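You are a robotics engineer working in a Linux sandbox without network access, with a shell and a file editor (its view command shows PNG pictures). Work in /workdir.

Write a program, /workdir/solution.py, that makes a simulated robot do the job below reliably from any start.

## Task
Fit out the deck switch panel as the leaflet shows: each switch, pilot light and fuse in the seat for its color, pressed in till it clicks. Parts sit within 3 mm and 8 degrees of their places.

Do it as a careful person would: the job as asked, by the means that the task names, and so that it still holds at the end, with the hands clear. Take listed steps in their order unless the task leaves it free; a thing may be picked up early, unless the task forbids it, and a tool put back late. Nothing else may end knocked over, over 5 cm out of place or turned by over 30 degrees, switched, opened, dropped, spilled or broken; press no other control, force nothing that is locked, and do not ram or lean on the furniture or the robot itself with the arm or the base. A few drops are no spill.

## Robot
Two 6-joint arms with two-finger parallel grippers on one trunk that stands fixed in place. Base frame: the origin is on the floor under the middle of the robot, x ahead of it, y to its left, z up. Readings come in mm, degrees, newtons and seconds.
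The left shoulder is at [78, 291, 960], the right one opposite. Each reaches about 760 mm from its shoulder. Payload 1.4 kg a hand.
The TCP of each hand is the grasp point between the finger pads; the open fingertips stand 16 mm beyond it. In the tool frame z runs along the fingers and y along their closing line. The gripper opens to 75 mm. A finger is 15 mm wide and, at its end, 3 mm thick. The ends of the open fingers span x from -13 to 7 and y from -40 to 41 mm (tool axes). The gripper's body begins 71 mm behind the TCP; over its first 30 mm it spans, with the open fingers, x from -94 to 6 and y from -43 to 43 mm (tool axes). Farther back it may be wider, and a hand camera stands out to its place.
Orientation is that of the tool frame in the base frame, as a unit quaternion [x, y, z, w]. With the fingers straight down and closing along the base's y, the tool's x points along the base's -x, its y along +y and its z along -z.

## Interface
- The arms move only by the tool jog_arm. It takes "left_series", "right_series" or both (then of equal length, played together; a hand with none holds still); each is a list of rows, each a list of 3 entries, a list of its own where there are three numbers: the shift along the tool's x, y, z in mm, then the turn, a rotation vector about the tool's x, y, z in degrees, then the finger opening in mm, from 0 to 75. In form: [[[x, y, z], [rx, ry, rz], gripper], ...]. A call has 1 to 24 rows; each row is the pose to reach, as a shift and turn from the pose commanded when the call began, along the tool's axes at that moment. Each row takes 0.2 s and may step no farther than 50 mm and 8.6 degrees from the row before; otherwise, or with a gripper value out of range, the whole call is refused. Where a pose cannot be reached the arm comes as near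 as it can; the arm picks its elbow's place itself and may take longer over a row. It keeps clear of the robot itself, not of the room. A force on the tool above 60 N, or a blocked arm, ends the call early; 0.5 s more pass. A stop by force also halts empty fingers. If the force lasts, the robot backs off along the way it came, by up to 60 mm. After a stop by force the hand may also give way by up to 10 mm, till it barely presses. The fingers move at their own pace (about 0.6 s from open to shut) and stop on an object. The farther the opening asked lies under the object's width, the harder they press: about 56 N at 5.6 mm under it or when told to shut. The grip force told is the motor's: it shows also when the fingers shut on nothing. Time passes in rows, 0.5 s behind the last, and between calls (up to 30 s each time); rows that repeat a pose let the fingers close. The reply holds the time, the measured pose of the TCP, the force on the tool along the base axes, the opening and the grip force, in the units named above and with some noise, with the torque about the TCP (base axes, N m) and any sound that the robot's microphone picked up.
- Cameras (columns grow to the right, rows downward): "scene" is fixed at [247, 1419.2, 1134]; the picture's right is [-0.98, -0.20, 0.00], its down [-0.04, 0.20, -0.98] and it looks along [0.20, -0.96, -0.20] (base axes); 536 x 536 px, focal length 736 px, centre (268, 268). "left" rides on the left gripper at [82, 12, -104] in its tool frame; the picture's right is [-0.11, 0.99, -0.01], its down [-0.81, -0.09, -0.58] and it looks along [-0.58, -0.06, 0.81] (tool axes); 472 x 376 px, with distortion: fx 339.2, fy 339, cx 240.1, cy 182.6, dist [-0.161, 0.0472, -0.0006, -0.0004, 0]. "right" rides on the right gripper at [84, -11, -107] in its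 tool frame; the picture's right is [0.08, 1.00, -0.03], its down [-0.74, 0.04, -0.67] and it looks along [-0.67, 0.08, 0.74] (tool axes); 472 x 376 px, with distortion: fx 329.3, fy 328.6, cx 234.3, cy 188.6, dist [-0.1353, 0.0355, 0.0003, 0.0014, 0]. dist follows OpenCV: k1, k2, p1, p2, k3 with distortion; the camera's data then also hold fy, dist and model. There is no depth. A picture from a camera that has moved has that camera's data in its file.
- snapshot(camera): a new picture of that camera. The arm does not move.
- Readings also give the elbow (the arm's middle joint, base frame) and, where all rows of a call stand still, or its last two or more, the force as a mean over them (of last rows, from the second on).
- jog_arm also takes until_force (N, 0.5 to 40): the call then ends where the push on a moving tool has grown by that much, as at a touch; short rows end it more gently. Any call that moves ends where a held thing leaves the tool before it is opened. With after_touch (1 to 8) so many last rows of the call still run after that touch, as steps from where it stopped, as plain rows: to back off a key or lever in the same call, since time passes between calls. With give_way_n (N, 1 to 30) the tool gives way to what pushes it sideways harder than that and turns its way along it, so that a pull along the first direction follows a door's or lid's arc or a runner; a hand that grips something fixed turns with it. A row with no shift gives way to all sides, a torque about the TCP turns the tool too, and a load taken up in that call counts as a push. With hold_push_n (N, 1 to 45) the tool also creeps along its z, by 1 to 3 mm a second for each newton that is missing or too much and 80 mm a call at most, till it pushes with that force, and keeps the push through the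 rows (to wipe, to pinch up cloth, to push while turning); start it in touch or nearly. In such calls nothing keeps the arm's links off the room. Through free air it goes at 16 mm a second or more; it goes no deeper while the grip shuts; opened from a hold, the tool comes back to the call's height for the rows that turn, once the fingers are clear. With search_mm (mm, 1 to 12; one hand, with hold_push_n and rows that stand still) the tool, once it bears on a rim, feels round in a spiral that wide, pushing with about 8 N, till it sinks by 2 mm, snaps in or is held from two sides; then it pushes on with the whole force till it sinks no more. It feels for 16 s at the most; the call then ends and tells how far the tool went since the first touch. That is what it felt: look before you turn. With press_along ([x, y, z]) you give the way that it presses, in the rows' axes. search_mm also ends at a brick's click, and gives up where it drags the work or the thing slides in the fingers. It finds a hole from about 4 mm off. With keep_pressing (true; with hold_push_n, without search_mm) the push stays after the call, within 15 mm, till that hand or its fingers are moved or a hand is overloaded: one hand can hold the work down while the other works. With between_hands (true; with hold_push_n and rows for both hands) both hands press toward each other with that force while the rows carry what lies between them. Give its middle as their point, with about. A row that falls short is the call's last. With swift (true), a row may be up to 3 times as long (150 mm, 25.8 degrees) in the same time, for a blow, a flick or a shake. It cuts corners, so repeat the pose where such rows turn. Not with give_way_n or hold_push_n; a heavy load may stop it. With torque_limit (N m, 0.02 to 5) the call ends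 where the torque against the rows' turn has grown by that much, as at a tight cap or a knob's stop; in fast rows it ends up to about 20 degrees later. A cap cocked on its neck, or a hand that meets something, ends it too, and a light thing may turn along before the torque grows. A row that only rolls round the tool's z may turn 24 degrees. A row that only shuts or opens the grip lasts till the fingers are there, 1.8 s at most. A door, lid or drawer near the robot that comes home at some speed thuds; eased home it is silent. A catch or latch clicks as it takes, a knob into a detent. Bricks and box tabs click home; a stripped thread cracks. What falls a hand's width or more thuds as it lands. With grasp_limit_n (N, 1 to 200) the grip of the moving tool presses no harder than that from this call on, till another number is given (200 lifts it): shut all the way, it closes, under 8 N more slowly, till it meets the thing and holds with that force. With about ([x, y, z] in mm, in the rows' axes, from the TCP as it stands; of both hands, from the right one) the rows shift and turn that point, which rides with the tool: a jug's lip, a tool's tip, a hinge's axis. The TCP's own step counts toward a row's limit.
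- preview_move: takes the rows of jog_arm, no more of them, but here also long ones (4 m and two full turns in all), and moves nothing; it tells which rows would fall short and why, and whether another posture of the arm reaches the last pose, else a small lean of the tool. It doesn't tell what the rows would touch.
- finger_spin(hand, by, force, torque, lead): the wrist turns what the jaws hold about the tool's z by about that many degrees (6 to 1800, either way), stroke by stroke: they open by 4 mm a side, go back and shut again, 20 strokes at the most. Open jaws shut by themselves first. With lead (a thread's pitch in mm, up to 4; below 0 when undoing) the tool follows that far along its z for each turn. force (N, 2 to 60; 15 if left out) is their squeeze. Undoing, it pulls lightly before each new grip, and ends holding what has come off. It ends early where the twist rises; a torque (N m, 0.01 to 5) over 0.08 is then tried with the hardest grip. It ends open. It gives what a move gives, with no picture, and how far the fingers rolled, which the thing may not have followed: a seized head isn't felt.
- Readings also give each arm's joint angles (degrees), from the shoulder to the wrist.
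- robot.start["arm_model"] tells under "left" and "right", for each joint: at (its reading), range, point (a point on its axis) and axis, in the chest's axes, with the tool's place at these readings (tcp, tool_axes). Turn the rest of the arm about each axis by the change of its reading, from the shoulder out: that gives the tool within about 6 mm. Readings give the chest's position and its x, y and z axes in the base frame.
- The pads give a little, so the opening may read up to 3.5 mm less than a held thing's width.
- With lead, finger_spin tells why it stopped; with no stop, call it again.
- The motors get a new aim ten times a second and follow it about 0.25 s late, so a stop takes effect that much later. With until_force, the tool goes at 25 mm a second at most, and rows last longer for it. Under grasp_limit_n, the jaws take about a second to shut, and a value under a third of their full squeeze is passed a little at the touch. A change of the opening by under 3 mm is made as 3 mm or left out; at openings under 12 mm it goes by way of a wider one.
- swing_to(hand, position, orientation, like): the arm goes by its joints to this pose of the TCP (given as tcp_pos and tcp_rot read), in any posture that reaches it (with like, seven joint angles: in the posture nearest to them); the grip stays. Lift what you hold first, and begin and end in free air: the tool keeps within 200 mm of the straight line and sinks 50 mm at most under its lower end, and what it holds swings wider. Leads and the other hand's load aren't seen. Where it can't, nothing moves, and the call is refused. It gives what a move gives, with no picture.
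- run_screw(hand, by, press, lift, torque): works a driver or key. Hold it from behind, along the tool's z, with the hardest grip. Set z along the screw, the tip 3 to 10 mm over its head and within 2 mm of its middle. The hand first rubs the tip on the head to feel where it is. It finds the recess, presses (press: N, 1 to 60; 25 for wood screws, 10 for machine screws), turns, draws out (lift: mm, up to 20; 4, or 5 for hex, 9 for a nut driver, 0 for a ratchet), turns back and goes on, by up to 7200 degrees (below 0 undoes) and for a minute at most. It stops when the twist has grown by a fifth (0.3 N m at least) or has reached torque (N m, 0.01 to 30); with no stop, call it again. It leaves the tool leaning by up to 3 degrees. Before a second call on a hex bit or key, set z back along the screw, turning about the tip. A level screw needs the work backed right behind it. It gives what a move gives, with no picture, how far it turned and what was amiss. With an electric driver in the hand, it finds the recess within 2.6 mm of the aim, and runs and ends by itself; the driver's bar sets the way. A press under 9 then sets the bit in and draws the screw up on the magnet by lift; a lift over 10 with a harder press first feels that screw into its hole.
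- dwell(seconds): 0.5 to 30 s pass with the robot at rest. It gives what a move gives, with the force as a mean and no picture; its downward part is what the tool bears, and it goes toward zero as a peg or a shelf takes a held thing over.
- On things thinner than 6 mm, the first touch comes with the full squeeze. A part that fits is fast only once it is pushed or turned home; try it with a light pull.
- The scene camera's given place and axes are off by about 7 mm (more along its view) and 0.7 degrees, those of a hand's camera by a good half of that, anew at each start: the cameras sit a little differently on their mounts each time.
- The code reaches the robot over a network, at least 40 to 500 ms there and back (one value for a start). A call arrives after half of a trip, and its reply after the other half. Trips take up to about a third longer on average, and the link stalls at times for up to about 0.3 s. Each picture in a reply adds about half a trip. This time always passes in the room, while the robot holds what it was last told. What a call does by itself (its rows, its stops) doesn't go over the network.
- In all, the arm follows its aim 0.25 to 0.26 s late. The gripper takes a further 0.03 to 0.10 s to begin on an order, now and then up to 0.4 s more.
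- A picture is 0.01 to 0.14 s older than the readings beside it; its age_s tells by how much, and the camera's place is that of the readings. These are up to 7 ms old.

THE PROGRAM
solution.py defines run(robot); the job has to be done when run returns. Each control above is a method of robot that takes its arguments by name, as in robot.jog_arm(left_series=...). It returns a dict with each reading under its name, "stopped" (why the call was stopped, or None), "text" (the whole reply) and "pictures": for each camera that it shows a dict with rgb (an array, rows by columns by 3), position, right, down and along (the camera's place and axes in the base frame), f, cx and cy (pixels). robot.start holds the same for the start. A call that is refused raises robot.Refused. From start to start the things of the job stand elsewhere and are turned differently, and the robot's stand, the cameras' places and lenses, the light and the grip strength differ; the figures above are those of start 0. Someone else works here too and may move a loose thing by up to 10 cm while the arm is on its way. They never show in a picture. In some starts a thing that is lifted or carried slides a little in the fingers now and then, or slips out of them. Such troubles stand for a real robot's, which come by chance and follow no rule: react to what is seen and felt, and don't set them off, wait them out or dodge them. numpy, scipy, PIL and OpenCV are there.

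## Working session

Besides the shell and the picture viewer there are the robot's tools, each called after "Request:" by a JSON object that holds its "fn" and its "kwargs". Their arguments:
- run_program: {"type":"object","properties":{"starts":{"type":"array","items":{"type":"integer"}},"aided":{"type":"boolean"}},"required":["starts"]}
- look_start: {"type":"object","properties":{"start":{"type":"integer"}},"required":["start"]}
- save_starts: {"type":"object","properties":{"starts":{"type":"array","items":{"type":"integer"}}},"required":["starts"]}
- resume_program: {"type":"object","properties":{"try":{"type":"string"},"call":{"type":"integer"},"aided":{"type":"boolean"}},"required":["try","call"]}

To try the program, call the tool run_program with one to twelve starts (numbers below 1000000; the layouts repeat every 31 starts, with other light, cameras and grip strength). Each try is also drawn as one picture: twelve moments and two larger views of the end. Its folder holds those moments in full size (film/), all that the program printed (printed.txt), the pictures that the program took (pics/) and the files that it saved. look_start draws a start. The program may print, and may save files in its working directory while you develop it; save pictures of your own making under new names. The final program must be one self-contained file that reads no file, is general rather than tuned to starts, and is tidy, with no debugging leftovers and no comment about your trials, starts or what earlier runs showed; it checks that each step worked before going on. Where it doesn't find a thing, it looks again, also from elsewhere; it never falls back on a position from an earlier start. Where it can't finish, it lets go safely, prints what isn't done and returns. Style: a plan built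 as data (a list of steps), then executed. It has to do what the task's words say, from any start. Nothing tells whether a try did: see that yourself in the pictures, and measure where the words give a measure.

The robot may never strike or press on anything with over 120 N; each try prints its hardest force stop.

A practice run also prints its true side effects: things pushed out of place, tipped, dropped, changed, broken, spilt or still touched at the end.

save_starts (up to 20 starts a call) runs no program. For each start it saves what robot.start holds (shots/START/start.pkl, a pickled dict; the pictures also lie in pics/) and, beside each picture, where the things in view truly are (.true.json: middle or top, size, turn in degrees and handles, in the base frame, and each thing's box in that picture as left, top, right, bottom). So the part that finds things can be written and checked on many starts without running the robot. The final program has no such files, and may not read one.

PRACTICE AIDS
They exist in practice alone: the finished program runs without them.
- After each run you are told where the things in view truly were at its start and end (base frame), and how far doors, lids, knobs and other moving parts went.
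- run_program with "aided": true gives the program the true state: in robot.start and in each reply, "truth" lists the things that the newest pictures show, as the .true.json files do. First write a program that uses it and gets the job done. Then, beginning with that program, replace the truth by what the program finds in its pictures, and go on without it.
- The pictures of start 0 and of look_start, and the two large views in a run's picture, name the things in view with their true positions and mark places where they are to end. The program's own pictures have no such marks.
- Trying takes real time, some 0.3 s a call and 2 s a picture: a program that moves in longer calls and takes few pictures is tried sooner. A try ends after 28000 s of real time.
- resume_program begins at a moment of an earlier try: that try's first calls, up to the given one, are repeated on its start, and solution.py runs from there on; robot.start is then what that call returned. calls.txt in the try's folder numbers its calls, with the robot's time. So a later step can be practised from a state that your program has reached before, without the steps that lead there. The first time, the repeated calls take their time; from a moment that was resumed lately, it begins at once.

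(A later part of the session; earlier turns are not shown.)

```bash
cd /workdir && cat src/b_vision.py src/c_shapes.py src/e_arm.py
```

```text
# ---------------------------------------------------------------------------
# Pictures, and fitting the edges of a known shape to them
# ---------------------------------------------------------------------------

# hue, how far it may stray, and the least saturation
PAINTS = {"red": (5, 21, 0.5), "orange": (26, 15, 0.6), "yellow": (47, 17, 0.6),
          "green": (132, 50, 0.22), "blue": (235, 48, 0.16)}


def hue_gap(first, second):
    return np.abs((first - second + 180) % 360 - 180)


class View:
    """One picture with its lens. Points are given in the camera's own frame."""

    def __init__(self, picture, cast=1.0):
        self.rgb = np.float32(picture["rgb"] / cast)
        self.light = 255 * (self.rgb / 255) ** 2.2
        self.gray = self.light.mean(axis=2)
        self.soft = cv2.GaussianBlur(np.log(self.rgb.mean(axis=2) + 20), (0, 0), 1.0)
        self.lens = np.r_[picture["f"], picture.get("fy", picture["f"]), picture["cx"], picture["cy"],
                          picture.get("dist", np.zeros(5))]
        self.pose = shift(*picture["position"])
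        axes = np.array([picture["right"], picture["down"], picture["along"]]).T
        self.pose[:3, :3] = Rotation.from_matrix(axes).as_matrix()
        self.read_pose, self.read_lens = self.pose, self.lens
        self.q = self.loads = self.tool = None  # the state of the arm that took it
        self.screens = []                       # what stands in the way: (solid, pose, margin)
        self.masks = {}

    def project(self, points, lens=None):
        lens = self.lens if lens is None else lens
        depth = np.maximum(points[..., 2], 1e-3)
        x, y = np.clip(points[..., 0] / depth, -9, 9), np.clip(points[..., 1] / depth, -9, 9)
        r2 = np.minimum(x * x + y * y, 2.0)
        k1, k2, p1, p2, k3 = lens[4:]
        bulge = 1 + r2 * (k1 + r2 * (k2 + r2 * k3))
        u = x * bulge + 2 * p1 * x * y + p2 * (r2 + 2 * x * x)
        v = y * bulge + 2 * p2 * x * y + p1 * (r2 + 2 * y * y)
        return np.stack([u, v], -1) * lens[:2] + lens[2:4]

    def rays(self, pixels):
        bent = (np.array(pixels, float).reshape(-1, 1, 2) - self.lens[2:4]) / self.lens[:2]
        flat = cv2.undistortPoints(bent, np.eye(3), self.lens[4:])
        return np.c_[flat.reshape(-1, 2), np.ones(len(flat))]

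    def shows(self, points, solids=(), border=4):
        """Which points are in the picture, and hidden neither by its screens nor by `solids`."""
        pixels = self.project(points)
        size = np.array(self.gray.shape[::-1])
        seen = (points[..., 2] > 10) & ((pixels > border) & (pixels < size - 1 - border)).all(axis=-1)
        for solid, pose, margin in [*self.screens, *solids]:
            seen[seen] = ~solid.hides(pose, points[seen], margin)
        return seen

    def cover(self, solid, pose, corner, size):
        """The pixels that a body covers, in a window of the picture."""
        points = moved(pose, solid.corners)
        image = np.zeros(size[::-1], np.uint8)
        hull = cv2.convexHull(np.int32(16 * (self.project(points) - corner)))
        return cv2.fillConvexPoly(image, hull, 1, shift=4)

    @cached_property
    def clear(self):
        """The pixels that the screens leave free."""
        rows, columns = self.gray.shape
        grid = np.stack(np.meshgrid(np.arange(1.5, columns, 4), np.arange(1.5, rows, 4)), axis=-1)
        free = self.shows(400 * self.rays(grid), border=0).reshape(grid.shape[:2])
        return np.float32(cv2.resize(np.float32(free), (columns, rows)) > 0.5)

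    @cached_property
    def hsv(self):
        return cv2.split(cv2.cvtColor(cv2.GaussianBlur(self.rgb, (0, 0), 0.8), cv2.COLOR_RGB2HSV))

    @cached_property
    def rare(self):
        """The pixels whose tint is not that of any large surface."""
        hue, saturation, _ = self.hsv
        cells = tuple(np.int32(25 + 24 * saturation * np.array([np.cos(hue * DEG), np.sin(hue * DEG)])))
        counts = np.zeros((50, 50), np.float32)
        np.add.at(counts, cells, 1)
        return cv2.dilate(counts, np.ones((3, 3)))[cells] < 1000

    def mask(self, colour):
        if colour not in self.masks:
            hue, saturation, value = self.hsv
            if colour == "black":
                mask = (value < 0.62 * np.percentile(value[self.clear > 0], 70)) & (saturation * value < 30)
            else:
                middle, stray, least = PAINTS[colour]
                least = np.where(self.rare, min(least, 0.38), least)
                mask = (hue_gap(hue, middle) < stray) & (saturation * np.minimum(value / 45, 1) > least)
            brush = cv2.getStructuringElement(cv2.MORPH_ELLIPSE, (5, 5) if colour == "black" else (15, 15))
            self.masks[colour] = self.clear * cv2.morphologyEx(np.uint8(mask), cv2.MORPH_CLOSE, brush)
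        return self.masks[colour]


def sample(image, pixels):
    pixels = np.asarray(pixels, np.float32)
    return cv2.remap(image, pixels[..., 0], pixels[..., 1], cv2.INTER_CUBIC,
                     borderMode=cv2.BORDER_REPLICATE)


def edge_points(start, end, outward, spacing, trim=0.0):
    """Points along a straight edge: rows of place, direction and outward direction."""
    start, end = np.asarray(start, float), np.asarray(end, float)
    length = np.linalg.norm(end - start)
    count = max(1, int(round((length - 2 * trim) / spacing)))
    along = (trim + (np.arange(count) + 0.5) / count * (length - 2 * trim)) / length
    return np.c_[start + along[:, None] * (end - start),
                 np.tile(np.r_[(end - start) / length, outward], (count, 1))]


class Solid:
    """A convex body, given by its corners."""

    def __init__(self, corners):
        self.corners = np.array(corners, float)
        hull = ConvexHull(self.corners)
        self.planes = np.unique(hull.equations.round(6), axis=0)
        self.middle = self.corners.mean(axis=0)
        self.edges = []
        for face, neighbours in enumerate(hull.neighbors):
            for corner, other in enumerate(neighbours):
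                first, second = hull.equations[[face, other]]
                if other > face and first[:3] @ second[:3] < 0.999:
                    ends = self.corners[np.delete(hull.simplices[face], corner)]
                    self.edges.append((ends, first, second))

    def hides(self, pose, points, margin=0.0):
        """Which points lie behind this body, seen from the origin of their frame."""
        back = inverse(pose)
        near = self.planes @ back[:, 3] - margin
        far = moved(back, points) @ self.planes[:, :3].T + self.planes[:, 3] - margin
        cut = near / np.where(np.abs(near - far) < 1e-9, 1e-9, near - far)
        enter = np.where(far < near, cut, 0.0).max(axis=1)
        leave = np.where(far >= near, cut, 1.0).min(axis=1)
        return enter < np.minimum(leave, 1.0)

    def outline(self, eye, spacing=1.5):
        """Points on the silhouette as seen from `eye`."""
        eye = np.r_[eye, 1.0]
        rows = [np.zeros((0, 9))]
        for ends, first, second in self.edges:
            if (first @ eye > 0) != (second @ eye > 0):
                rows.append(edge_points(*ends, unit(ends.mean(axis=0) - self.middle), spacing))
        return np.vstack(rows)


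def block(length, width, low, high):
    return Solid(list(itertools.product((-length / 2, length / 2), (-width / 2, width / 2), (low, high))))


def lathed(*rings):
    """A round body through rings of (diameter, height)."""
    angles = np.arange(28) * 2 * np.pi / 28
    return Solid([(d / 2 * np.cos(a), d / 2 * np.sin(a), z) for d, z in rings for a in angles])


def find_edges(image, pixels, normals, reach):
    """The offset along each normal to the best edge, and its strength.

    In a one-channel image the edge must get brighter along the normal."""
    steps = np.arange(-reach - 1.5, reach + 1.6, 0.5)
    sideways = normals[:, None, ::-1] * [1, -1]
    line = pixels[:, None] + steps[:, None] * normals[:, None]
    profile = sum(sample(image, line + side * sideways) for side in (-1, 0, 1)) / 3
    slope = (profile[:, 4:] + profile[:, 3:-1] - profile[:, 1:-3] - profile[:, :-4]) / 3
    if slope.ndim == 3:
        slope = np.linalg.norm(slope / np.sqrt(profile.mean(axis=1, keepdims=True).clip(0) + 2), axis=2)
    before, here, after = slope[:, :-2], slope[:, 1:-1], slope[:, 2:]
    offsets = steps[3:-3]
    peaks = np.where((here >= before) & (here > after), np.maximum(here, 0), 0)
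    best = np.argmax(peaks * (1 - 0.5 * (offsets / reach) ** 2), axis=1)
    pick = np.arange(len(best)), best
    curve = np.minimum(before[pick] - 2 * here[pick] + after[pick], -1e-6)
    return offsets[best] + 0.25 * np.clip((before[pick] - after[pick]) / curve, -1, 1), peaks[pick]


@dataclass
class Fit:
    values: np.ndarray
    pose: np.ndarray
    seen: int = 0
    points: np.ndarray = None
    pixels: np.ndarray = None
    normals: np.ndarray = None
    doubt: np.ndarray = None

    @property
    def matched(self):
        return 0 if self.points is None else len(self.points)

    @property
    def share(self):
        return self.matched / max(self.seen, 1)


def fit_edges(view, place, spread, stages, solids=()):
    """Fit a shape's pose in the camera frame, `place(values)`, to the picture.

    `spread` tells how far each value is expected to be from zero. A stage is
    (outline, image, reach in pixels, least strength of an edge)."""
    spread = np.asarray(spread, float)
    values = np.zeros(len(spread))
    prior = np.diag(spread**-2.0)
    fit = Fit(values, place(values))
    for outline, image, reach, least in stages:
        pose = place(values)
        rows = outline(inverse(pose)[:3, 3])
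        rows = rows[view.shows(moved(pose, rows[:, :3]), solids)]
        if len(rows) < 8:
            return Fit(values, pose)
        points = rows[:, :3]
        pixels = view.project(moved(pose, points))
        normals = unit(view.project(moved(pose, points + 0.1 * rows[:, 3:6])) - pixels)[:, ::-1] * [1, -1]
        outward = view.project(moved(pose, points + 0.1 * rows[:, 6:9])) - pixels
        normals *= np.where((normals * outward).sum(axis=1) < 0, -1, 1)[:, None]
        offsets, strength = find_edges(image, pixels, normals, reach)
        found = pixels + offsets[:, None] * normals

        def misses(trial):
            return ((found - view.project(moved(place(trial), points))) * normals).sum(axis=1)

        miss = misses(values)
        slopes = np.stack([(miss - misses(values + step)) / step.sum()
                           for step in np.diag(spread * 1e-3)], axis=1)
        for width in (reach, reach / 2, reach / 3, reach / 4):
            weights = np.clip(strength / least - 1, 0, 1) / (1 + (miss / width) ** 2) ** 2
            information = slopes.T @ (slopes * weights[:, None])
            values = values + np.linalg.solve(information + prior, slopes.T @ (weights * miss) - prior @ values)
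            miss = misses(values)
        good = (strength > least) & (np.abs(miss) < 1.0)
        fit = Fit(values, place(values), len(rows), points[good], found[good], normals[good],
                  inverse(information + prior))
        fit.debug = rows, found, good, miss  # DEV
    return fit


# ---------------------------------------------------------------------------
# Shapes. Panel and parts are given at scale 1; their common scale is measured.
# ---------------------------------------------------------------------------

FINGER_TIP = Solid([(5, 0, 16), (5, 1.3, 16), (-6, 0, 16), (-6, 1.3, 16),
                    (5.5, 0, -8), (5.5, 7, -8), (-25, 0, -8), (-25, 7, -8)])
FINGER_ROOT = Solid([(5.5, 0, -8), (5.5, 7, -8), (-25, 0, -8), (-25, 7, -8),
                     (6, 0, -58), (6, 26, -58), (-88, 0, -58), (-88, 26, -58), (-80, 0, -44)])
PALM = Solid(list(itertools.product((-96, 8), (-64, 64), (-56, -95))))
CAMERA = block(30, 30, -28, 2)
MIRROR = np.diag([1.0, -1.0, 1.0, 1.0])

PITCH = 47.0
COLUMNS = PITCH * (2.5 - np.arange(6))
ROW = {"fuse": 39.87, "light": 0.0, "switch": -46.13}
PANEL_FRONT, PANEL_BACK, PANEL_HALF, PANEL_HEIGHT = -85.0, 73.0, 154.0, 45.0
SWITCH_HOLE, LIGHT_HOLE, CHAMFER = (33.2, 21.3), 10.8, 0.9
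HOLDER = block(14.2, 36.1, 0.0, 4.9)
SEAT_PATCH = {"fuse": HOLDER, "light": block(LIGHT_HOLE, LIGHT_HOLE, -1, 0), "switch": block(*SWITCH_HOLE, -1, 0)}
PANEL_BOX = Solid(list(itertools.product((PANEL_FRONT, PANEL_BACK), (-PANEL_HALF, PANEL_HALF), (-PANEL_HEIGHT, 0))))
PANEL_FOOT = Solid(list(itertools.product((PANEL_FRONT, PANEL_BACK), (-178, 178), (-PANEL_HEIGHT, -37))))

# The block in which the fuses and the lights stand ready
TRAY_LENGTH, TRAY_WIDTH, TRAY_HEIGHT = 243.0, 208.0, 18.3
TRAY = block(TRAY_LENGTH, TRAY_WIDTH, -TRAY_HEIGHT, 0)
TRAY_HOLES = {kind: np.array(list(itertools.product((38.5 * side, 93 * side), (-75.4, 0, 75.4), [0])))
              for kind, side in (("fuse", 1), ("light", -1))}


def hand_solids(tool, opening, margin):
    """The gripper's bodies, for a tool pose in a camera's frame."""
    fingers = [tool @ shift(y=opening / 2), tool @ MIRROR @ shift(y=opening / 2)]
    return ([(FINGER_TIP, finger, margin) for finger in fingers]
            + [(FINGER_ROOT, finger, margin + 0.5) for finger in fingers] + [(PALM, tool, margin)])


def rim(rows, eye):
    """Where the dark of a chamfered hole ends: at the chamfer's foot, or at its lip if that hides it."""
    foot, lip = rows[:, :3] - CHAMFER * UP, rows[:, :3] + CHAMFER * rows[:, 6:9]
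    hidden = ((eye - lip) * (UP - rows[:, 6:9])).sum(axis=1) < 0
    return np.c_[np.where(hidden[:, None], lip, foot), rows[:, 3:]]


def seat_outline(kind, eye):
    """The edge of an empty seat's dark patch."""
    if kind == "fuse":
        return HOLDER.outline(eye, 3.0)
    if kind == "light":
        angles = np.arange(16) * np.pi / 8
        out = np.c_[np.cos(angles), np.sin(angles), 0 * angles]
        return rim(np.c_[out * LIGHT_HOLE / 2, np.cross(UP, out), out], eye)
    half = np.r_[SWITCH_HOLE, 0] / 2
    sides = [(np.array(out), np.cross(UP, out)) for out in ((1, 0, 0), (-1, 0, 0), (0, 1, 0), (0, -1, 0))]
    return rim(np.vstack([edge_points((out - along) * half, (out + along) * half, out, 3.0, 1.0)
                          for out, along in sides]), eye)


def panel_outline(eye, filled=()):
    rows = [np.zeros((0, 9))]
    for kind, column in itertools.product(ROW, range(6)):
        if (kind, column) not in filled:
            middle = np.array([ROW[kind], COLUMNS[column], 0.0])
            rows.append(seat_outline(kind, eye - middle) + np.r_[middle, np.zeros(6)])
    return np.vstack(rows)


# ---------------------------------------------------------------------------
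# Moving an arm whose joints are soft and have friction
# ---------------------------------------------------------------------------

STIFFNESS = np.array([80e3, 80e3, 80e3, 10e3, 10e3, 10e3])
FRICTION_LAG = DEG * np.array([0.27, 0.85, 0.6, 0.55, 0.5, 0.42])
LAG_SCATTER = DEG * np.array([0.07, 0.17, 0.2, 0.22, 0.15, 0.15])
DROOP = DEG * np.array([0.0, 0.15, 0.05, 0.05, 0.0, 0.0])
JOINT_SETS = [np.array(chosen) for chosen in itertools.product((True, False), repeat=6)][:-1]
LEAST_ELBOW = 26 * DEG
TRUNK_FRONT = 185.0     # the least x of a hand's camera
MOST_WIND, MOST_SLANT = 44 * DEG, 0.35


class Setback(Exception):
    """A step did not work out."""


class Arm:
    def __init__(self, robot, hand):
        self.robot, self.hand = robot, hand
        self.model = HandModel(hand)
        self.grip, self.cast, self.play, self.q = 75.0, 1.0, 0.0, None
        self.clicked = self.adrift = False
        self.note(robot.start)
        self.aim = self.read_tool
        self.camera = inverse(self.read_tool) @ View(robot.start["pictures"][hand]).pose
        self.rest = shift(280, 400 * SIDE[hand], 950) @ pointing(0, 0)

    def note(self, reply):
        """Take in the readings of a reply."""
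        told = shift(*reply[self.hand + "_tcp_pos"])
        told[:3, :3] = Rotation.from_quat(reply[self.hand + "_tcp_rot"]).as_matrix()
        q = DEG * np.delete(reply[self.hand + "_joint angles"], 2)
        trust = np.r_[[1 / 0.1] * 3, [1 / (0.06 * DEG)] * 3]
        slopes = np.vstack([trust[:, None] * jacobian(self.hand, q), np.eye(6) / (0.035 * DEG)])
        miss = np.r_[trust * gap(tool_pose(self.hand, q), told), np.zeros(6)]
        q = q + np.linalg.lstsq(slopes, miss, rcond=None)[0]
        if self.q is not None:
            self.play = np.clip(self.play - (q[0] - self.q[0]) / max(self.model.give[0], 0.02 * DEG), -1, 1)
        self.q, self.loads = q, joint_loads(self.hand, q, self.play)
        self.read_tool = tool_pose(self.hand, self.q)
        self.opening = reply[self.hand + "_gripper_width"]
        self.force = np.array(reply[self.hand + "_contact_force"])  # DEV
        sounds = reply.get("text", "").partition("heard:")[2].partition("\n")[0]
        self.clicked = self.clicked or "snap" in sounds or "click" in sounds

    @property
    def tool(self):
        return self.model.correction(self.q, self.loads) @ self.read_tool

    @property
    def command(self):
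        return joint_angles(self.hand, self.aim)[0]

    def spare(self, pose):
        """How many mm farther than this pose the arm reaches well; below zero if it doesn't get there."""
        q, stretch = joint_angles(self.hand, pose)
        to_stop = min(*q - JOINT_RANGE[:, 0], *JOINT_RANGE[:, 1] - q)
        if stretch < 6 or to_stop < 8 * DEG or (pose @ self.camera)[0, 3] < TRUNK_FRONT:
            return -1.0
        read = tool_pose(self.hand, self.model.readings_at(pose))
        return min(stretch - 6, joint_angles(self.hand, read)[1] - 9)

    def skin(self, opening):
        """Points on the edges of the hand and its camera, in the tool's frame."""
        bodies = hand_solids(np.eye(4), opening, 0) + [(CAMERA, self.camera @ self.model.mount, 0)]
        return np.vstack([moved(pose, np.linspace(*ends, int(np.linalg.norm(ends[0] - ends[1]) / 8) + 2))
                          for solid, pose, _ in bodies for ends, _, _ in solid.edges])

    def jog(self, path, openings=()):
        """Command a series of joint angles. The fingers go through `openings` on their way to `self.grip`."""
        openings = itertools.chain(openings, itertools.repeat(self.grip))
        for first in range(0, len(path), 24):
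            poses = [tool_pose(self.hand, q) for q in path[first:first + 24]]
            steps = [motion_vector(inverse(self.aim) @ pose) for pose in poses]
            rows = [[step[:3].tolist(), (step[3:] / DEG).tolist(), float(next(openings))] for step in steps]
            try:
                reply = self.robot.jog_arm(**{self.hand + "_series": rows})
            except self.robot.Refused as refusal:
                self.swing(self.q)
                raise Setback(str(refusal)) from refusal
            self.note(reply)
            self.aim = poses[-1]
            if reply["stopped"] or "out of reach" in reply["text"]:
                self.aim, self.adrift = self.read_tool, True
            if self.adrift:
                self.swing(self.q)
            if reply["stopped"]:
                raise Setback(reply["stopped"])

    def swing(self, q):
        """Go by the joints to a posture. This also makes the commanded pose known again after a stop."""
        aim = tool_pose(self.hand, q)
        try:
            reply = self.robot.swing_to(hand=self.hand, position=aim[:3, 3].tolist(),
                                        orientation=Rotation.from_matrix(aim[:3, :3]).as_quat().tolist(),
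                                        like=np.insert(q / DEG, 2, 0).tolist())
        except self.robot.Refused:
            return
        self.note(reply)
        self.adrift = bool(reply["stopped"])
        self.aim = self.read_tool if self.adrift else aim

    def ramp(self, goal, pace):
        """Commands that lead from the present one to `goal`, by about `pace` mm a row."""
        count = int(travel(self.aim, tool_pose(self.hand, goal)) / pace) + 1
        return list(np.linspace(self.command, goal, count + 1)[1:])

    def set_grip(self, opening, by_way_of=()):
        """Move the fingers, with the joints eased so that none of them creeps on meanwhile."""
        self.grip, eased = opening, self.q - DROOP
        self.jog(self.ramp(eased, 30) + [eased] * (len(by_way_of) + 4), by_way_of)

    def lead(self, change):
        """How far the command must run ahead of joints that are to move by `change`."""
        sense = np.clip(change / LAG_SCATTER, -1, 1)
        play = self.model.give[0] * (sense[0] + abs(sense[0]) * self.play)
        return FRICTION_LAG * sense + np.r_[play, np.zeros(5)] - DROOP

    def move(self, pose, pace=25.0):
        """Go to a pose by at most `pace` mm a row: the TCP along a straight line, the hand turning with the joints."""
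        start = self.tool
        first, last = joint_angles(self.hand, start)[0], joint_angles(self.hand, pose)[0]

        def on_the_way(share):
            turned = tool_pose(self.hand, first + share * (last - first))
            return shift(*gap(turned, between(start, pose, share))[:3]) @ turned

        length = 8 * max(travel(on_the_way(step / 8), on_the_way((step + 1) / 8)) for step in range(8))
        count = int(length / pace * np.pi / 2) + 2
        shares = (1 - np.cos(np.linspace(0, np.pi, count + 1))) / 2
        path = np.array([self.model.readings_at(on_the_way(share)) for share in shares])
        path[:, 0] += self.q[0] - path[0, 0]
        path += np.maximum(LEAST_ELBOW - path[:, 2:3], 0) * [0, -0.5, 1, -0.5, 0, 0]
        path = np.clip(path, JOINT_RANGE[:, 0] + 2 * DEG, JOINT_RANGE[:, 1] - 2 * DEG)
        trend = path - path[np.maximum(np.arange(count + 1) - max(4, count // 3), 0)]
        trend[:4] = trend[min(4, count)]
        commands = [q + self.lead(change) for q, change in zip(path, trend)]
        self.jog(self.ramp(commands[0], 20) + commands[1:] + commands[-1:] * 2)

    def home_in(self, pose, point, slack):
        """Nudge the fewest joints till `point` of the tool is where `pose` puts it.

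        `slack` is what may remain: mm sideways, mm in height, and degrees. It grows if the joints keep overshooting."""
        weights = 1 / np.r_[slack[0], slack[0], slack[1], [slack[2] * DEG] * 3]
        urge = np.zeros(6)
        for tries in range(20):
            miss = weights * gap(self.tool, pose, point)
            self.tries = tries  # DEV
            if np.linalg.norm(miss) < 1.12 ** max(tries - 3, 0):
                return
            slopes = jacobian(self.hand, self.q)
            slopes[:3] += np.cross(slopes[3:].T, self.tool[:3, :3] @ point).T
            slopes *= weights[:, None]

            def outcome(chosen):
                change = np.zeros(6)
                change[chosen] = np.linalg.lstsq(slopes[:, chosen], miss, rcond=None)[0]
                scatter = ((slopes * LAG_SCATTER)[:, chosen] ** 2).sum()
                return ((miss - slopes @ change) ** 2).sum() + 0.2 * scatter, change

            change = min(map(outcome, JOINT_SETS), key=lambda result: result[0])[1]
            before, sense = self.q, np.sign(change)
            goal = before + change + self.lead(sense) + sense * urge * LAG_SCATTER
            self.jog(self.ramp(goal - sense * np.minimum(np.abs(change), 2 * LAG_SCATTER), 30) + [goal])
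            urge = np.where((self.q - before) * change < 0.3 * change**2, urge + 0.7, 0)

    def bearing(self, pose, point, force):
        """The command that bears down with `force` newtons on `point` of the tool, held up at `pose`.

        Where that would wind the wrist up too far, the push slants a little toward the fingers' own line."""
        q = np.r_[self.q[0], self.model.readings_at(pose)[1:]]
        for slant in np.linspace(0, MOST_SLANT, 8):
            push = force * (slant * unit(pose[:3, 2] * [1, 1, 0]) - UP)
            torques = jacobian(self.hand, q).T @ np.r_[push, np.cross(pose[:3, :3] @ point, push)]
            goal = q + torques * (1 / STIFFNESS + self.model.give / 1000)
            wind = np.linalg.norm(gap(tool_pose(self.hand, q), tool_pose(self.hand, goal))[3:])
            self.wound = round(slant, 2), round(wind / DEG)  # DEV
            if wind < MOST_WIND:
                return goal
        raise Setback("the arm cannot press so hard in this posture")

    def push(self, pose, point, force):
        goal = self.bearing(pose, point, force)
        self.jog(self.ramp(goal, 15) + [goal] * 3)

    def stroke(self, pose, point, force):
        """Raise the push to `force` for a moment, and ease it again."""
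        rise = self.ramp(self.bearing(pose, point, force), 42)[:11]
        self.jog(rise + rise[-1:] + rise[::-1] + [self.command])

    def look(self, margin=2.0):
        """A picture from the hand's camera at rest, with its pose and lens set right by the hand's model."""
        for _ in range(3):
            view = View(self.robot.snapshot(camera=self.hand)["pictures"][self.hand], self.cast)
            if np.linalg.norm(gap(self.read_tool @ self.camera, view.pose)[:3]) < 1.2:
                self.camera = between(self.camera, inverse(self.read_tool) @ view.pose, 0.1)
                break
            trace("   unsettled")  # DEV
            self.note(self.robot.dwell(seconds=0.6))
        view.q, view.loads = self.q, self.loads
        view.pose = self.model.correction(self.q, self.loads) @ view.read_pose @ self.model.mount
        view.tool = view.pose @ inverse(self.camera @ self.model.mount)
        view.lens = view.read_lens + self.model.lens
        view.screens = hand_solids(inverse(view.pose) @ view.tool, self.opening, margin)
        return view
```

```bash
cd /workdir && cat src/k_carry.py; cat t91.py; cat t77.py; cat t74.py
```

```text
# ---------------------------------------------------------------------------
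# Taking a part and setting it in
# ---------------------------------------------------------------------------

FEELS = (0, -2, 2, 0, -4, 4, -1, 1)
NUDGES = (7, 11, 16)
PRESSES = (16, 22, 28, 33, 37, 41, 45, 49)
SLIDES = (-4.5, -3, -1.5, 1.5, 3, 4.5, 6, 7.5, 9, 10.5, 12, 14)


class Gone(Setback):
    """A part is not where it was seen."""


class Carry:
    """One leg of a part's route."""

    def __init__(self, bench, part, leg):
        self.bench, self.part, self.leg, self.arm = bench, part, leg, leg.arm
        self.target = leg.target
        self.held = None            # the part in the tool's frame
        self.fix = np.eye(4)        # from where the panel is reckoned to where this hand last saw it
        self.landing = np.zeros(2)  # how far beside its place the part is reckoned to be, once it has touched down
        self.depth = -part.kind.foot * part.scale

    def aloft(self, tool, back=0.0):
        """A pose at cruising height over a tool pose, `back` mm short of it."""
        over = upright(*tool[:2, 3], max(self.bench.cruise, tool[2, 3]), yaw_of(tool))
        return within_reach(self.arm, over @ shift(-back) @ pointing(0, max(-np.arcsin(tool[2, 0]), -10 * DEG)))

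    def sight_panel(self, view):
        back = inverse(view.pose)
        solids = [(part.kind.hull, back @ part.body, 2.0) for part in self.bench.parts if part.column is not None]
        if self.held:
            solids.append((self.held.kind.hull, back @ view.tool @ self.held.body, 2.0))
        fit = fit_panel(view, self.fix @ self.bench.panel, (6, 4, 2, 2), (1.2, 1.2, 1.2, 0.003, 0.003, 0.003),
                        self.bench.seated(), solids)
        if fit.share > 0.6 and fit.matched > 12:
            self.fix = view.pose @ fit.pose @ inverse(self.bench.panel)
        trace("   panel %.2f %d" % (fit.share, fit.seen), short(gap(self.target.pose, self.fix @ self.target.pose)))  # DEV

    def sight_part(self, first=False):
        """Look whether the part still stands where it did, and refine its pose."""
        view, part = self.arm.look(), self.part
        view.screens += self.bench.screens(view, part)
        guess = replace(part, doubt=part.doubt + spreads(0.6, 0.6, 0.4, 0.1, 0.1, 0.3))
        if part.column is not None:
            self.sight_panel(view)
            seat = self.fix @ self.bench.seat(part.kind, part.column).pose
            guess = replace(part, pose=shift(*gap(part.pose, seat)[:2]) @ part.pose,
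                            doubt=spreads(0.3, 0.5, 1.5, 1, 1, 1.5))
        elif first:
            guess = best_match(view, replace(part, doubt=part.doubt + spreads(4, 4, 1.2, 0, 0, 4)), [part.pose], 10)
        changes = ((0, 0), (-1.5, 0), (1.5, 0), (0, -10), (0, 10))[:1 if not first else 5 if part.column is None else 3]
        poses = [upright(*guess.head + z * UP, yaw * DEG) @ shift(*-guess.head) @ guess.pose for z, yaw in changes]
        seen = by_merit(fit_merit(view, replace(guess, pose=pose)) for pose in poses)[0]
        trace("   part %.2f" % seen.merit, short(gap(part.pose, seen.pose)))  # DEV
        if seen.merit < (1.25 if first else 0.6):
            raise Gone("the part is not where it was")
        if seen.merit >= 1.0:
            part.pose, part.doubt = seen.pose, seen.doubt

    def holds(self):
        return self.held is not None and abs(self.arm.opening - self.leg.width - 1.5) < 6.5

    def sight_held(self, view):
        """Check that the part is still in the fingers, and whether it has slid in them."""
        if not self.holds():
            raise Setback("the part is not in the fingers")
        guess = replace(self.held, doubt=self.held.doubt + spreads(0.3, 0.2, 0.3, 0.1, 0.5, 0.1))

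        def slide(fitted):
            return np.linalg.norm(fitted.head - guess.head)

        fits = [fit_merit(view, guess, view.tool)]
        if fits[0].merit < 1.6:
            down = view.tool[2, :3] * [-1, 0, -1]
            slid = [fit_merit(view, replace(guess, pose=shift(*way * down) @ guess.pose), view.tool) for way in SLIDES]
            fits += [fitted for fitted in slid if fitted.merit > 1.15]
        self.held = max(fits, key=lambda fitted: fitted.merit - min(0.06 * slide(fitted), 0.3))
        if slide(self.held) > 3:
            trace("   !! SLID %.1f" % slide(self.held), [round(float(f.merit), 2) for f in fits])  # DEV
            self.held = fit_merit(view, replace(self.held, doubt=spreads(0.7, 0.3, 0.7, 0.3, 3, 0.3)), view.tool)
        trace("   held %.2f w %.1f" % (self.held.merit, self.arm.opening), short(gap(self.arm.tool @ inverse(self.leg.grasp), self.arm.tool @ self.held.pose)))  # DEV

    @property
    def at_part(self):
        return levelled(self.part.pose @ self.leg.grasp)

    def approach(self):
        """Bring the open fingers round the part, with a look at it after each move."""
        arm = self.arm
        arm.grip = min(self.leg.width + 34, 75)
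        arm.move(self.aloft(self.at_part, 50), 35)
        lookout = within_reach(arm, shift(*turn(2, yaw_of(self.at_part))[:2, 0] * -35, 60) @ self.at_part)
        arm.move(lookout if self.bench.is_clear(arm.skin(arm.grip), lookout, leeway=8) else self.aloft(lookout))
        self.sight_part(first=True)
        arm.grip = self.leg.width + ROOM_TO_GRIP
        for height, pace in ((26, 15), (1, 6)):
            arm.move(shift(z=height) @ self.at_part, pace)
            self.sight_part()
        arm.home_in(self.at_part, PAD, (0.9, 0.8, 1.5))
        self.sight_part()
        trace("  at part", arm.tries, short(gap(self.at_part, arm.tool, PAD)))  # DEV
        if np.linalg.norm(gap(self.at_part, arm.tool, PAD)[:3]) > 5.5:
            raise Gone("the fingers do not get round the part")

    def in_hand(self, tool):
        """The part in the tool's frame, if the fingers met it at this pose and squared it up between them."""
        free = np.array([1, 0, 1, 0, 1, 0])
        into_tool = np.kron(np.eye(2), tool[:3, :3].T) * free[:, None]
        pose = motion(free * motion_vector(inverse(tool) @ self.at_part)) @ inverse(self.leg.grasp)
        doubt = into_tool @ self.part.doubt @ into_tool.T + spreads(0.3, 0.5, 0.3, 0.5, 1, 0.5)
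        return replace(self.part, pose=pose, doubt=doubt)

    def take(self):
        """Shut the fingers gently, and see how they hold the part."""
        arm, before, width = self.arm, self.arm.tool, self.leg.width
        self.bench.parts.remove(self.part)
        arm.set_grip(0.0, by_way_of=np.arange(width + 9, max(width - 7, 0), -3.2))
        trace("  shut", short(gap(before, arm.tool, PAD)), arm.opening)  # DEV
        view = arm.look()
        guess = max(map(self.in_hand, (before, arm.tool)), key=lambda guess: fit_merit(view, guess, view.tool).merit)
        self.held = replace(guess, sunk=False, column=None)
        if not self.holds():
            raise Setback("the fingers missed the part")

    def lift(self):
        self.arm.move(shift(z=self.depth + 10) @ self.arm.tool, 6)
        self.sight_held(self.arm.look())
        self.arm.move(self.aloft(self.arm.tool), 15)

    def over_target(self, height, ahead=0.0):
        """The tool's pose that holds the part `height` over its place."""
        tool = self.fix @ shift(z=height) @ self.target.pose @ inverse(self.held.pose)
        return shift(*turn(2, yaw_of(tool))[:2, 0] * ahead) @ tool

    @property
    def offset(self):
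        """Where the held part is, from its place."""
        return gap(self.fix @ self.target.pose, self.arm.tool @ self.held.pose)

    @property
    def astray(self):
        return np.hypot(*self.offset[:2]) > 6.5

    def inspect(self):
        view = self.arm.look()
        self.sight_held(view)
        if self.target.column is not None:
            self.sight_panel(view)

    def bear_down(self, how, height, force):
        how(shift(*self.landing) @ self.over_target(height), self.held.pose[:3, 3], force)
        trace("   " + how.__name__, force, self.arm.wound, short(self.offset), self.arm.force, self.arm.clicked)  # DEV

    def settle(self):
        self.landing = self.offset[:2]
        self.bear_down(self.arm.push, 0, 3)

    @property
    def entered(self):
        """Whether the foot is in its hole. The farther it seems to be beside it, the deeper it must have sunk."""
        sunk, beside = self.depth - self.offset[2], np.hypot(*self.offset[:2])
        return self.arm.clicked or (sunk > max(6.3, beside + 3.8) and not self.astray)

    def enter(self):
        """Lower the part's foot into its hole; where it lands on the rim, try a little before and beyond."""
        arm = self.arm
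        for ahead in FEELS:
            if self.offset[2] < self.depth + 2:
                arm.move(shift(z=self.depth + 3 - self.offset[2]) @ arm.tool, 4)
            arm.move(self.over_target(self.depth + 5, ahead), 6)
            self.inspect()
            foot = moved(self.held.pose, -self.depth * UP)
            arm.home_in(self.over_target(self.depth + 3, ahead), foot, (0.6, 1.2, 1.5))
            trace("  hover", ahead, arm.tries, short(self.offset))  # DEV
            arm.move(self.over_target(self.depth - 9, ahead), 2.5)
            trace("   down", short(self.offset), arm.force)  # DEV
            self.settle()
            for force in NUDGES:
                if not self.entered and not self.astray:
                    self.bear_down(arm.stroke, 0, force)
            if self.entered:
                return
            trace("!! RIM")  # DEV
        raise Setback("the part does not go into its hole")

    def deliver(self):
        """Carry the part to its place and lower it till it is borne there."""
        arm, self.fix = self.arm, np.eye(4)
        arm.move(self.aloft(self.over_target(0)))
        arm.move(within_reach(arm, self.over_target(self.depth + 24)), 15)
        self.inspect()
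        if self.target.hole:
            self.enter()
        else:
            arm.move(shift(*self.offset[:2]) @ self.over_target(0), 3)
            trace("   lowered", short(self.offset), arm.force)  # DEV

    def transfer(self):
        """Take the part to its place; if that fails with the part still in hand, put it back."""
        try:
            self.lift()
            self.deliver()
        except Setback:
            if self.arm.clicked or not self.holds():
                raise
            trace("!! PUT BACK", traceback.format_exc()[-60:])  # DEV
            self.target = Place(self.part.pose, self.part.column, self.part.sunk)
            self.lift()
            self.deliver()

    def press(self):
        """Press ever harder till the part clicks. If it skids off, set it in anew."""
        self.held.presses += 1
        for force in PRESSES:
            if self.astray and not self.arm.clicked:
                trace("!! SKID")  # DEV
                self.enter()
                self.settle()
            if not self.arm.clicked:
                self.bear_down(self.arm.stroke, 0, force)

    def let_go(self):
        """Open the fingers and draw the hand off. The part is listed again if it has got to its place."""
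        arm, target = self.arm, self.target
        arrived = self.held is not None and (arm.clicked or (self.holds() and not self.astray))
        if self.held and not (arrived and target.steady):
            self.bench.last_seen = arm.tool[:3, 3]
        if arrived:
            proud = 0 if arm.clicked or not target.hole else max(self.offset[2], 0)
            part = replace(self.held, pose=shift(z=proud) @ target.pose, doubt=spreads(2, 2, 1, 0.3, 0.3, 2),
                           column=target.column, sunk=target.hole, home=arm.clicked)
            if target.steady:
                self.bench.parts.append(part)
            with suppress(Setback):
                self.bear_down(arm.push, proud, 0)
        with suppress(Setback):
            arm.set_grip(max(arm.grip, self.leg.width + ROOM_TO_GRIP))
        with suppress(Setback):
            arm.move(within_reach(arm, shift(z=26) @ arm.tool, -1), 6)
        arm.move(self.aloft(arm.tool, 20))

    def run(self):
        part = self.part
        self.arm.clicked = False
        try:
            self.approach()
            self.take()
            if part.column is None or part.column != self.target.column:
                self.transfer()
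            self.settle()
            if self.target.column is not None and LEAFLET[part.kind][self.target.column] == part.colour:
                self.press()
        finally:
            self.let_go()


exec(open('/workdir/t90.py').read().split("if __name__=='__main__':\n  ims")[0])
from scipy.optimize import least_squares
def solid(p):
    a1,a2,t1,b1,b2,t2,z1,z2,y0=p
    return Solid([(a1,y0,z1),(a1,t1,z1),(a2,y0,z2),(a2,t1+(z1-z2)*(t2-t1)/(z1+8),z2),(b1,y0,-8),(b1,t2,-8),(b2,y0,-8),(b2,t2,-8)])
def outline_of(S,w):
    def outline(eye):
        out=[]
        for P in (shift(y=w/2),MIRROR@shift(y=w/2)):
            r=S.outline(moved(inverse(P),eye),1.0);r=r[r[:,2]>0]
            out.append(np.c_[moved(P,r[:,:3]),r[:,3:6]@P[:3,:3],r[:,6:9]@P[:3,:3]])
        return np.vstack(out)
    return outline
V=[fv(f) for f in F]
def fitall(p):
    S=solid(p);return [fit_edges(v,lambda x:shift(*x)@T,(3,3,5),[(outline_of(S,75),v.soft,r,.03) for r in (14,8,4)]+[(outline_of(S,75),v.gray,2,1.5)]*2) for v,T in V]
p0=np.array([5,-6,2.8,5.5,-25,8,16,16,0.]);sp=np.array([1,2,1,1,4,2,.3,1,.3]);p=p0.copy()
for it in range(3):
    FT=fitall(p);X=np.array([f.values for f in FT]);print(p,np.median(X,0),X.std(0),np.percentile([f.share for f in FT],[0,10,50]),np.mean([np.abs(f.debug[3]).mean() for f in FT]))
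    def res(u):
        S=solid(p0+u*sp);out=[]
        for (v,T),f in list(zip(V,FT))[it%2::2]:
            x=f.values-np.median(X,0);found=f.debug[1];side=f.debug[0][:,1]>0
            for k,P in ((side,shift(y=37.5)),(~side,MIRROR@shift(y=37.5))):
                eq=ConvexHull(v.project(moved(shift(*x)@T@P,S.corners))).equations;out.append((found[k]@eq[:,:2].T+eq[:,2]).max(1))
        return np.r_[np.concatenate(out)*.3,u]
    p=p0+least_squares(res,(p-p0)/sp,max_nfev=8,loss='soft_l1',diff_step=1e-3).x*sp
FT=fitall(p);X=np.array([f.values for f in FT]);print(p,np.median(X,0),X.std(0),np.percentile([f.share for f in FT],[0,10,50]),np.mean([np.abs(f.debug[3]).mean() for f in FT]))
np.set_printoptions(precision=1);print(*['%s%s%s'%(F[i]['run'][9:],F[i]['h'][0],X[i]) for i in np.argsort(-np.hypot(X[:,0],X[:,1]))[:12]])
mont([draw(V[i][0],[FT[i]],3,(*V[i][0].project(moved(V[i][1],[0,0,8])),220,70)) for i in (51,56,57,58)],'v/a.png',2)
exec(open('/workdir/dev.py').read())
from scipy.optimize import least_squares
R=pickle.load(open('cal.pkl','rb'))
np.set_printoptions(precision=1,linewidth=220)
def load(r):
    S=[Sighting.__new__(Sighting) for _ in r[1]];[vars(s).update(d) for s,d in zip(S,r[1])];return S
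FE={}
for j in range(6):
    FE['gain%d'%j]=(j,lambda s,j=j:(s.q[j]-USUAL_POSTURE[j])/(30*DEG))
    FE['dir%d'%j]=(j,lambda s,j=j:np.sign(s.dq[j]))
    FE['quad%d'%j]=(j,lambda s,j=j:((s.q[j]-USUAL_POSTURE[j])/(30*DEG))**2)
    if j: FE['sgn%d'%j]=(j,lambda s,j=j:np.sign(s.loads[j]))
class Ext(HandModel):
    extra=0
    def correction(s,q,loads): return s.foot@tool_pose(s.hand,q+s.offsets+s.give*loads+s.extra)@inverse(tool_pose(s.hand,q))
def fit(S,h,panel,feats,v0,loose=1,fixpanel=(1,1,1,.003,.003)):
    n=len(HandModel.SPREAD)
    def res(x):
        m=Ext(h,HandModel.USUAL+x[:n]*HandModel.SPREAD);p=panel+x[n:n+5]*fixpanel;out=[]
        for s in S:
            m.extra=np.zeros(6)
            for f,c in zip(feats,x[n+5:]): m.extra[FE[f][0]]+=c*DEG*FE[f][1](s)
            out.append(s.misfit(m,p))
        return np.r_[np.concatenate(out),x[:n]/loose,x[n:n+5],x[n+5:]/3]
    r=least_squares(res,np.r_[(v0-HandModel.USUAL)/HandModel.SPREAD,np.zeros(5+len(feats))],max_nfev=6)
    return 2*r.cost,r.x[:n],r.x[n:n+5],r.x[n+5:],np.linalg.norm(r.fun[:11*len(S)].reshape(-1,11),axis=1)
if __name__=='__main__':
    r=[r for r in R if r[0].endswith('150')][0];h='right';S=[s for s in load(r) if s.hand==h];panel=r[3].copy();panel[:3]=566.1,65,787.4
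    for loose in (1,5): print(*fit(S,h,panel,[],r[2][h],loose))
    for f in FE:
        c=fit(S,h,panel,[f],r[2][h]);print(f,round(c[0]),c[3],end='; ')
    print()
    for s in S: print(s.i,(s.q/DEG).round(),s.dq.round(),s.loads)
exec(open('/workdir/dev.py').read())
def replay(run,show=False):
    S=shots(run);end=[int(l.split()[0][1:]) for l in open(f'runs/{run}/trace.txt') if ' panel [' in l][0];S=[a for a in S if a.i<=end]
    models={h:HandModel(h) for h in SIDE};sightings=[];panel=None;ims=[]
    for h in SIDE:
        n=0;found=False
        for a in [a for a in S if a.hand==h]:
            if not found:
                view=see(a,models[h],5);fit,col=search_panel(view,785 if panel is None else panel[2])
                if col<6: continue
                found=True
                if panel is None:
                    pose=view.pose@fit.pose;panel=np.r_[pose[:3,3],yaw_of(pose),np.linalg.norm(pose[:3,0])]
            else:
                rough=n<5;view=see(a,models[h],5 if rough else 3)
                fit=max((fit_panel(view,Bench(panel).panel@shift(*o),(14,10,6,4,2,2)) for o in itertools.product((-12,0,12) if rough else (0,),repeat=2)),key=lambda f:f.matched-.5*f.seen)
            g=gap(Bench(panel).frame,view.pose@fit.pose@sized(1/np.linalg.norm(fit.pose[:3,0])))
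            if fit.share>.75 and fit.matched>80:
                sightings.append(Sighting(h,view,fit));sightings[-1].i=a.i;n+=1;models,panel=calibrate(sightings,models,panel,2+n//12)
            if show: print(a.i,h,'%.2f %d'%(fit.share,fit.matched),short(g),'chi %.1f'%np.linalg.norm(sightings[-1].misfit(models[h],panel)),panel,(a.q/DEG).round())
            ims.append(draw(view,[fit],1))
    return sightings,models,panel,ims
if __name__=='__main__':
    s,m,p,ims=replay(sys.argv[1],True)
    print([(x.i,round(float(np.linalg.norm(x.misfit(m[x.hand],p))),1)) for x in s])
    for h in SIDE: print(((m[h].values-HandModel.USUAL)/HandModel.SPREAD).round(1))
    mont(ims[19:25],'v/a.png',3)
```

```bash
cd /workdir && cat t89.py; echo ------; cat t90.py; echo ------; cat dev.py; echo -----; cat build.py; ls runs | tail -50 | tr '\n' ' '; cat t76.py; cat t75.py
```

```text
exec(open('/workdir/dev.py').read())
R=pickle.load(open('cal.pkl','rb'));out=[]
for run,S,M,p in R:
    A={a.i:a for a in shots(run)}
    for h in SIDE:
        V=[see(A[s['i']],M[h],0) for s in S if s['hand']==h];a=A[[s['i'] for s in S if s['hand']==h][-1]]
        cam=motion(np.mean([motion_vector(inverse(tool_pose(h,v.q))@v.read_pose) for v in V],axis=0))
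        pic=dict(a.robot.snapshot(h)['pictures'][h],rgb=np.median([v.rgb for v in V],axis=0))
        out.append(dict(run=run,h=h,pic=pic,cam=cam,values=M[h],opening=a.opening))
    del A
pickle.dump(out,open('fing.pkl','wb'))
------
exec(open('/workdir/dev.py').read())
F=pickle.load(open('fing.pkl','rb'));print(sorted({f['opening'] for f in F}))
def fv(f):
    v=View(f['pic']);m=HandModel(f['h'],f['values']);v.lens=v.read_lens+m.lens;return v,inverse(f['cam']@m.mount)
if __name__=='__main__':
  ims=[]
  for f in F[50:62]:
    v,T=fv(f);k=3;im=cv2.resize(v.rgb[...,::-1].astype(np.uint8),None,fx=k,fy=k,interpolation=cv2.INTER_CUBIC);c=[]
    for s,P,_ in hand_solids(T,f['opening'],0)[:2]:
        for e,_,_ in s.edges: a,b=((v.project(moved(P,e))+.5)*k-.5).astype(int);cv2.line(im,tuple(a),tuple(b),(0,255,0),1)
        c.append(cv2.getRectSubPix(im,(110,200),tuple(v.project(moved(P,[0,1,8]))*k))[::-1,::-1])
    im=np.hstack(c[::-1]).copy();cv2.putText(im,f['run'][9:]+f['h'][0],(3,190),0,.6,(0,255,255),2);ims.append(im)
  mont(ims,'v/a.png',6)
------
import glob,pickle,sys,time,json
for _f in sorted(glob.glob('/workdir/src/[a-z]_*.py')): exec(compile(open(_f).read(),_f,'exec'))
from mont import mont
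np.set_printoptions(precision=2,suppress=True,linewidth=200)
LAY=pickle.load(open('/workdir/layouts.pkl','rb'))
class _R:
    def __init__(s,r): s.start=r
    def snapshot(s,camera):
        p=s.start['pictures'][camera]
        if isinstance(p['rgb'],bytes): p=dict(p,rgb=cv2.imdecode(np.frombuffer(p['rgb'],np.uint8),1))
        return dict(s.start,pictures={camera:p})
    def dwell(s,seconds): return s.start
import copy
def shots(run,log='log.pkl'):
    L=pickle.load(open(glob.glob(f'/workdir/runs/{run}*/{log}')[0],'rb'));out=[];A={h:Arm(_R(L[0][2]),h) for h in SIDE}
    for i,(n,k,r) in enumerate(L):
        for h in SIDE:
            if h+'_series' in k or k.get('hand')==h: A[h].note(r)
        if n=='snapshot' and k['camera']!='scene':
            a=copy.copy(A[k['camera']]);a.robot=_R(r);a.i=i;out.append(a)
    return out
def see(a,model=None,margin=2.,cast=1.):
    if model is not None: a.model=model if isinstance(model,HandModel) else HandModel(a.hand,model)
    a.cast=cast;return a.look(margin)
def draw(v,fits,k=2,box=None):
    im=cv2.resize(v.rgb[...,::-1].clip(0,255).astype(np.uint8),None,fx=k,fy=k,interpolation=cv2.INTER_CUBIC)
    for f in fits:
        if not hasattr(f,'debug'): continue
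        rows,found,good,miss=f.debug
        for p,g in zip(v.project(moved(f.pose,rows[:,:3])),good):
            cv2.circle(im,tuple((((p+.5)*k-.5)*16).astype(int)),14,(0,255,0) if g else (255,0,255),-1,cv2.LINE_AA,4)
    if box is not None:
        c=np.array(box[:2])*k;im=cv2.getRectSubPix(im,(int(box[2]*k),int(box[3]*k)),(float(int(c[0])),float(int(c[1]))))
    return im[::-1,::-1].copy()
def trace(*a): print(*a)
def short(g): return " ".join("%.1f"%x for x in g[:3])+" | "+" ".join("%.1f"%x for x in g[3:]/DEG)
def cmdtrace(run,log='log.pkl',aim=None):
    L=pickle.load(open(f'/workdir/runs/{run}/{log}','rb'));aim=dict(aim or {});out=[]
    for i,(n,k,r) in enumerate(L):
        if n=='swing_to':
            T=shift(*k['position']);T[:3,:3]=Rotation.from_quat(k['orientation']).as_matrix();aim[k['hand']]=T
        if n=='jog_arm':
            h='left' if 'left_series' in k else 'right';row=k[h+'_series'][-1];aim[h]=aim[h]@motion(np.r_[row[0],np.radians(row[1])])
            T=shift(*r[h+'_tcp_pos']);T[:3,:3]=Rotation.from_quat(r[h+'_tcp_rot']).as_matrix()
            out.append((i,h,len(k[h+'_series']),joint_angles(h,aim[h])[0],joint_angles(h,T)[0],T,r))
    return out
-----
import glob,sys
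exp=sys.argv[1] if len(sys.argv)>1 else None
final=exp=='final'
files=sorted(glob.glob('/workdir/src/[a-z]_*.py'))
if exp and not final: files.append(exp)
if not final: files.append('/workdir/exp/devtail.py')
text=''.join(open(f).read() for f in files)
if final: text=''.join(l for l in text.splitlines(True) if '# DEV' not in l)
open('/workdir/solution.py','w').write(text.rstrip('\n')+'\n')
compile(text,'solution.py','exec')
print(len(text.splitlines()),'lines')
030_start5 030_start6 030_start8 031_start1 031_start4 031_start5 031_start9 032_start124 032_start131 032_start133 032_start134 032_start135 032_start137 032_start138 032_start139 032_start140 032_start141 032_start142 032_start143 033_start0 034_start143 035_start125 035_start126 035_start127 035_start128 035_start129 035_start130 035_start132 035_start136 035_start144 035_start145 035_start146 035_start147 036_start140 036_start142 036_start145 036_start146 037_start1001 037_start145 037_start148 037_start149 037_start150 037_start151 037_start152 037_start153 037_start154 037_start54321 037_start777777 037_start999999 038_start150 exec(open('/workdir/dev.py').read())
R=pickle.load(open('cal.pkl','rb'))
np.set_printoptions(precision=1,linewidth=220)
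V=np.array([(r[2][h]-HandModel.USUAL)/HandModel.SPREAD for r in R for h in SIDE]);print(V.mean(0));print(V.std(0));print(np.abs(V).max(0))
for r in R:
    S=[Sighting.__new__(Sighting) for _ in r[1]];[vars(s).update(d) for s,d in zip(S,r[1])]
    print(r[0][9:],*['%.1f/%.1f'%tuple(np.percentile([np.linalg.norm(s.misfit(HandModel(h,r[2][h]),r[3])) for s in S if s.hand==h],[50,100]))+' '+str((r[2][h][3:6]/DEG).round(1)) for h in SIDE])
exec(open('/workdir/t74.py').read().split("if __name__")[0])
from multiprocessing import Pool
def one(d):
    run=d[5:];s,m,p,_=replay(run)
    L=pickle.load(open(d+'/log.pkl','rb'));dirs={}
    last={h:None for h in SIDE};dq={h:np.zeros(6) for h in SIDE}
    for i,(n,k,r) in enumerate(L[:130]):
        for h in SIDE:
            if h+'_joint angles' in r:
                q=np.delete(r[h+'_joint angles'],2)
                if last[h] is not None: dq[h]=np.where(np.abs(q-last[h])>.5,q-last[h],dq[h])
                last[h]=q
        dirs[i]={h:dq[h].copy() for h in SIDE}
    return run,[dict(vars(x),dq=dirs[x.i][x.hand]) for x in s],{h:m[h].values for h in m},p
if __name__=='__main__':
    with Pool(8) as P: R=P.map(one,sorted(sum((glob.glob('runs/%s*'%p) for p in ('032','035','037')),[])))
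    pickle.dump(R,open('cal.pkl','wb'))
```

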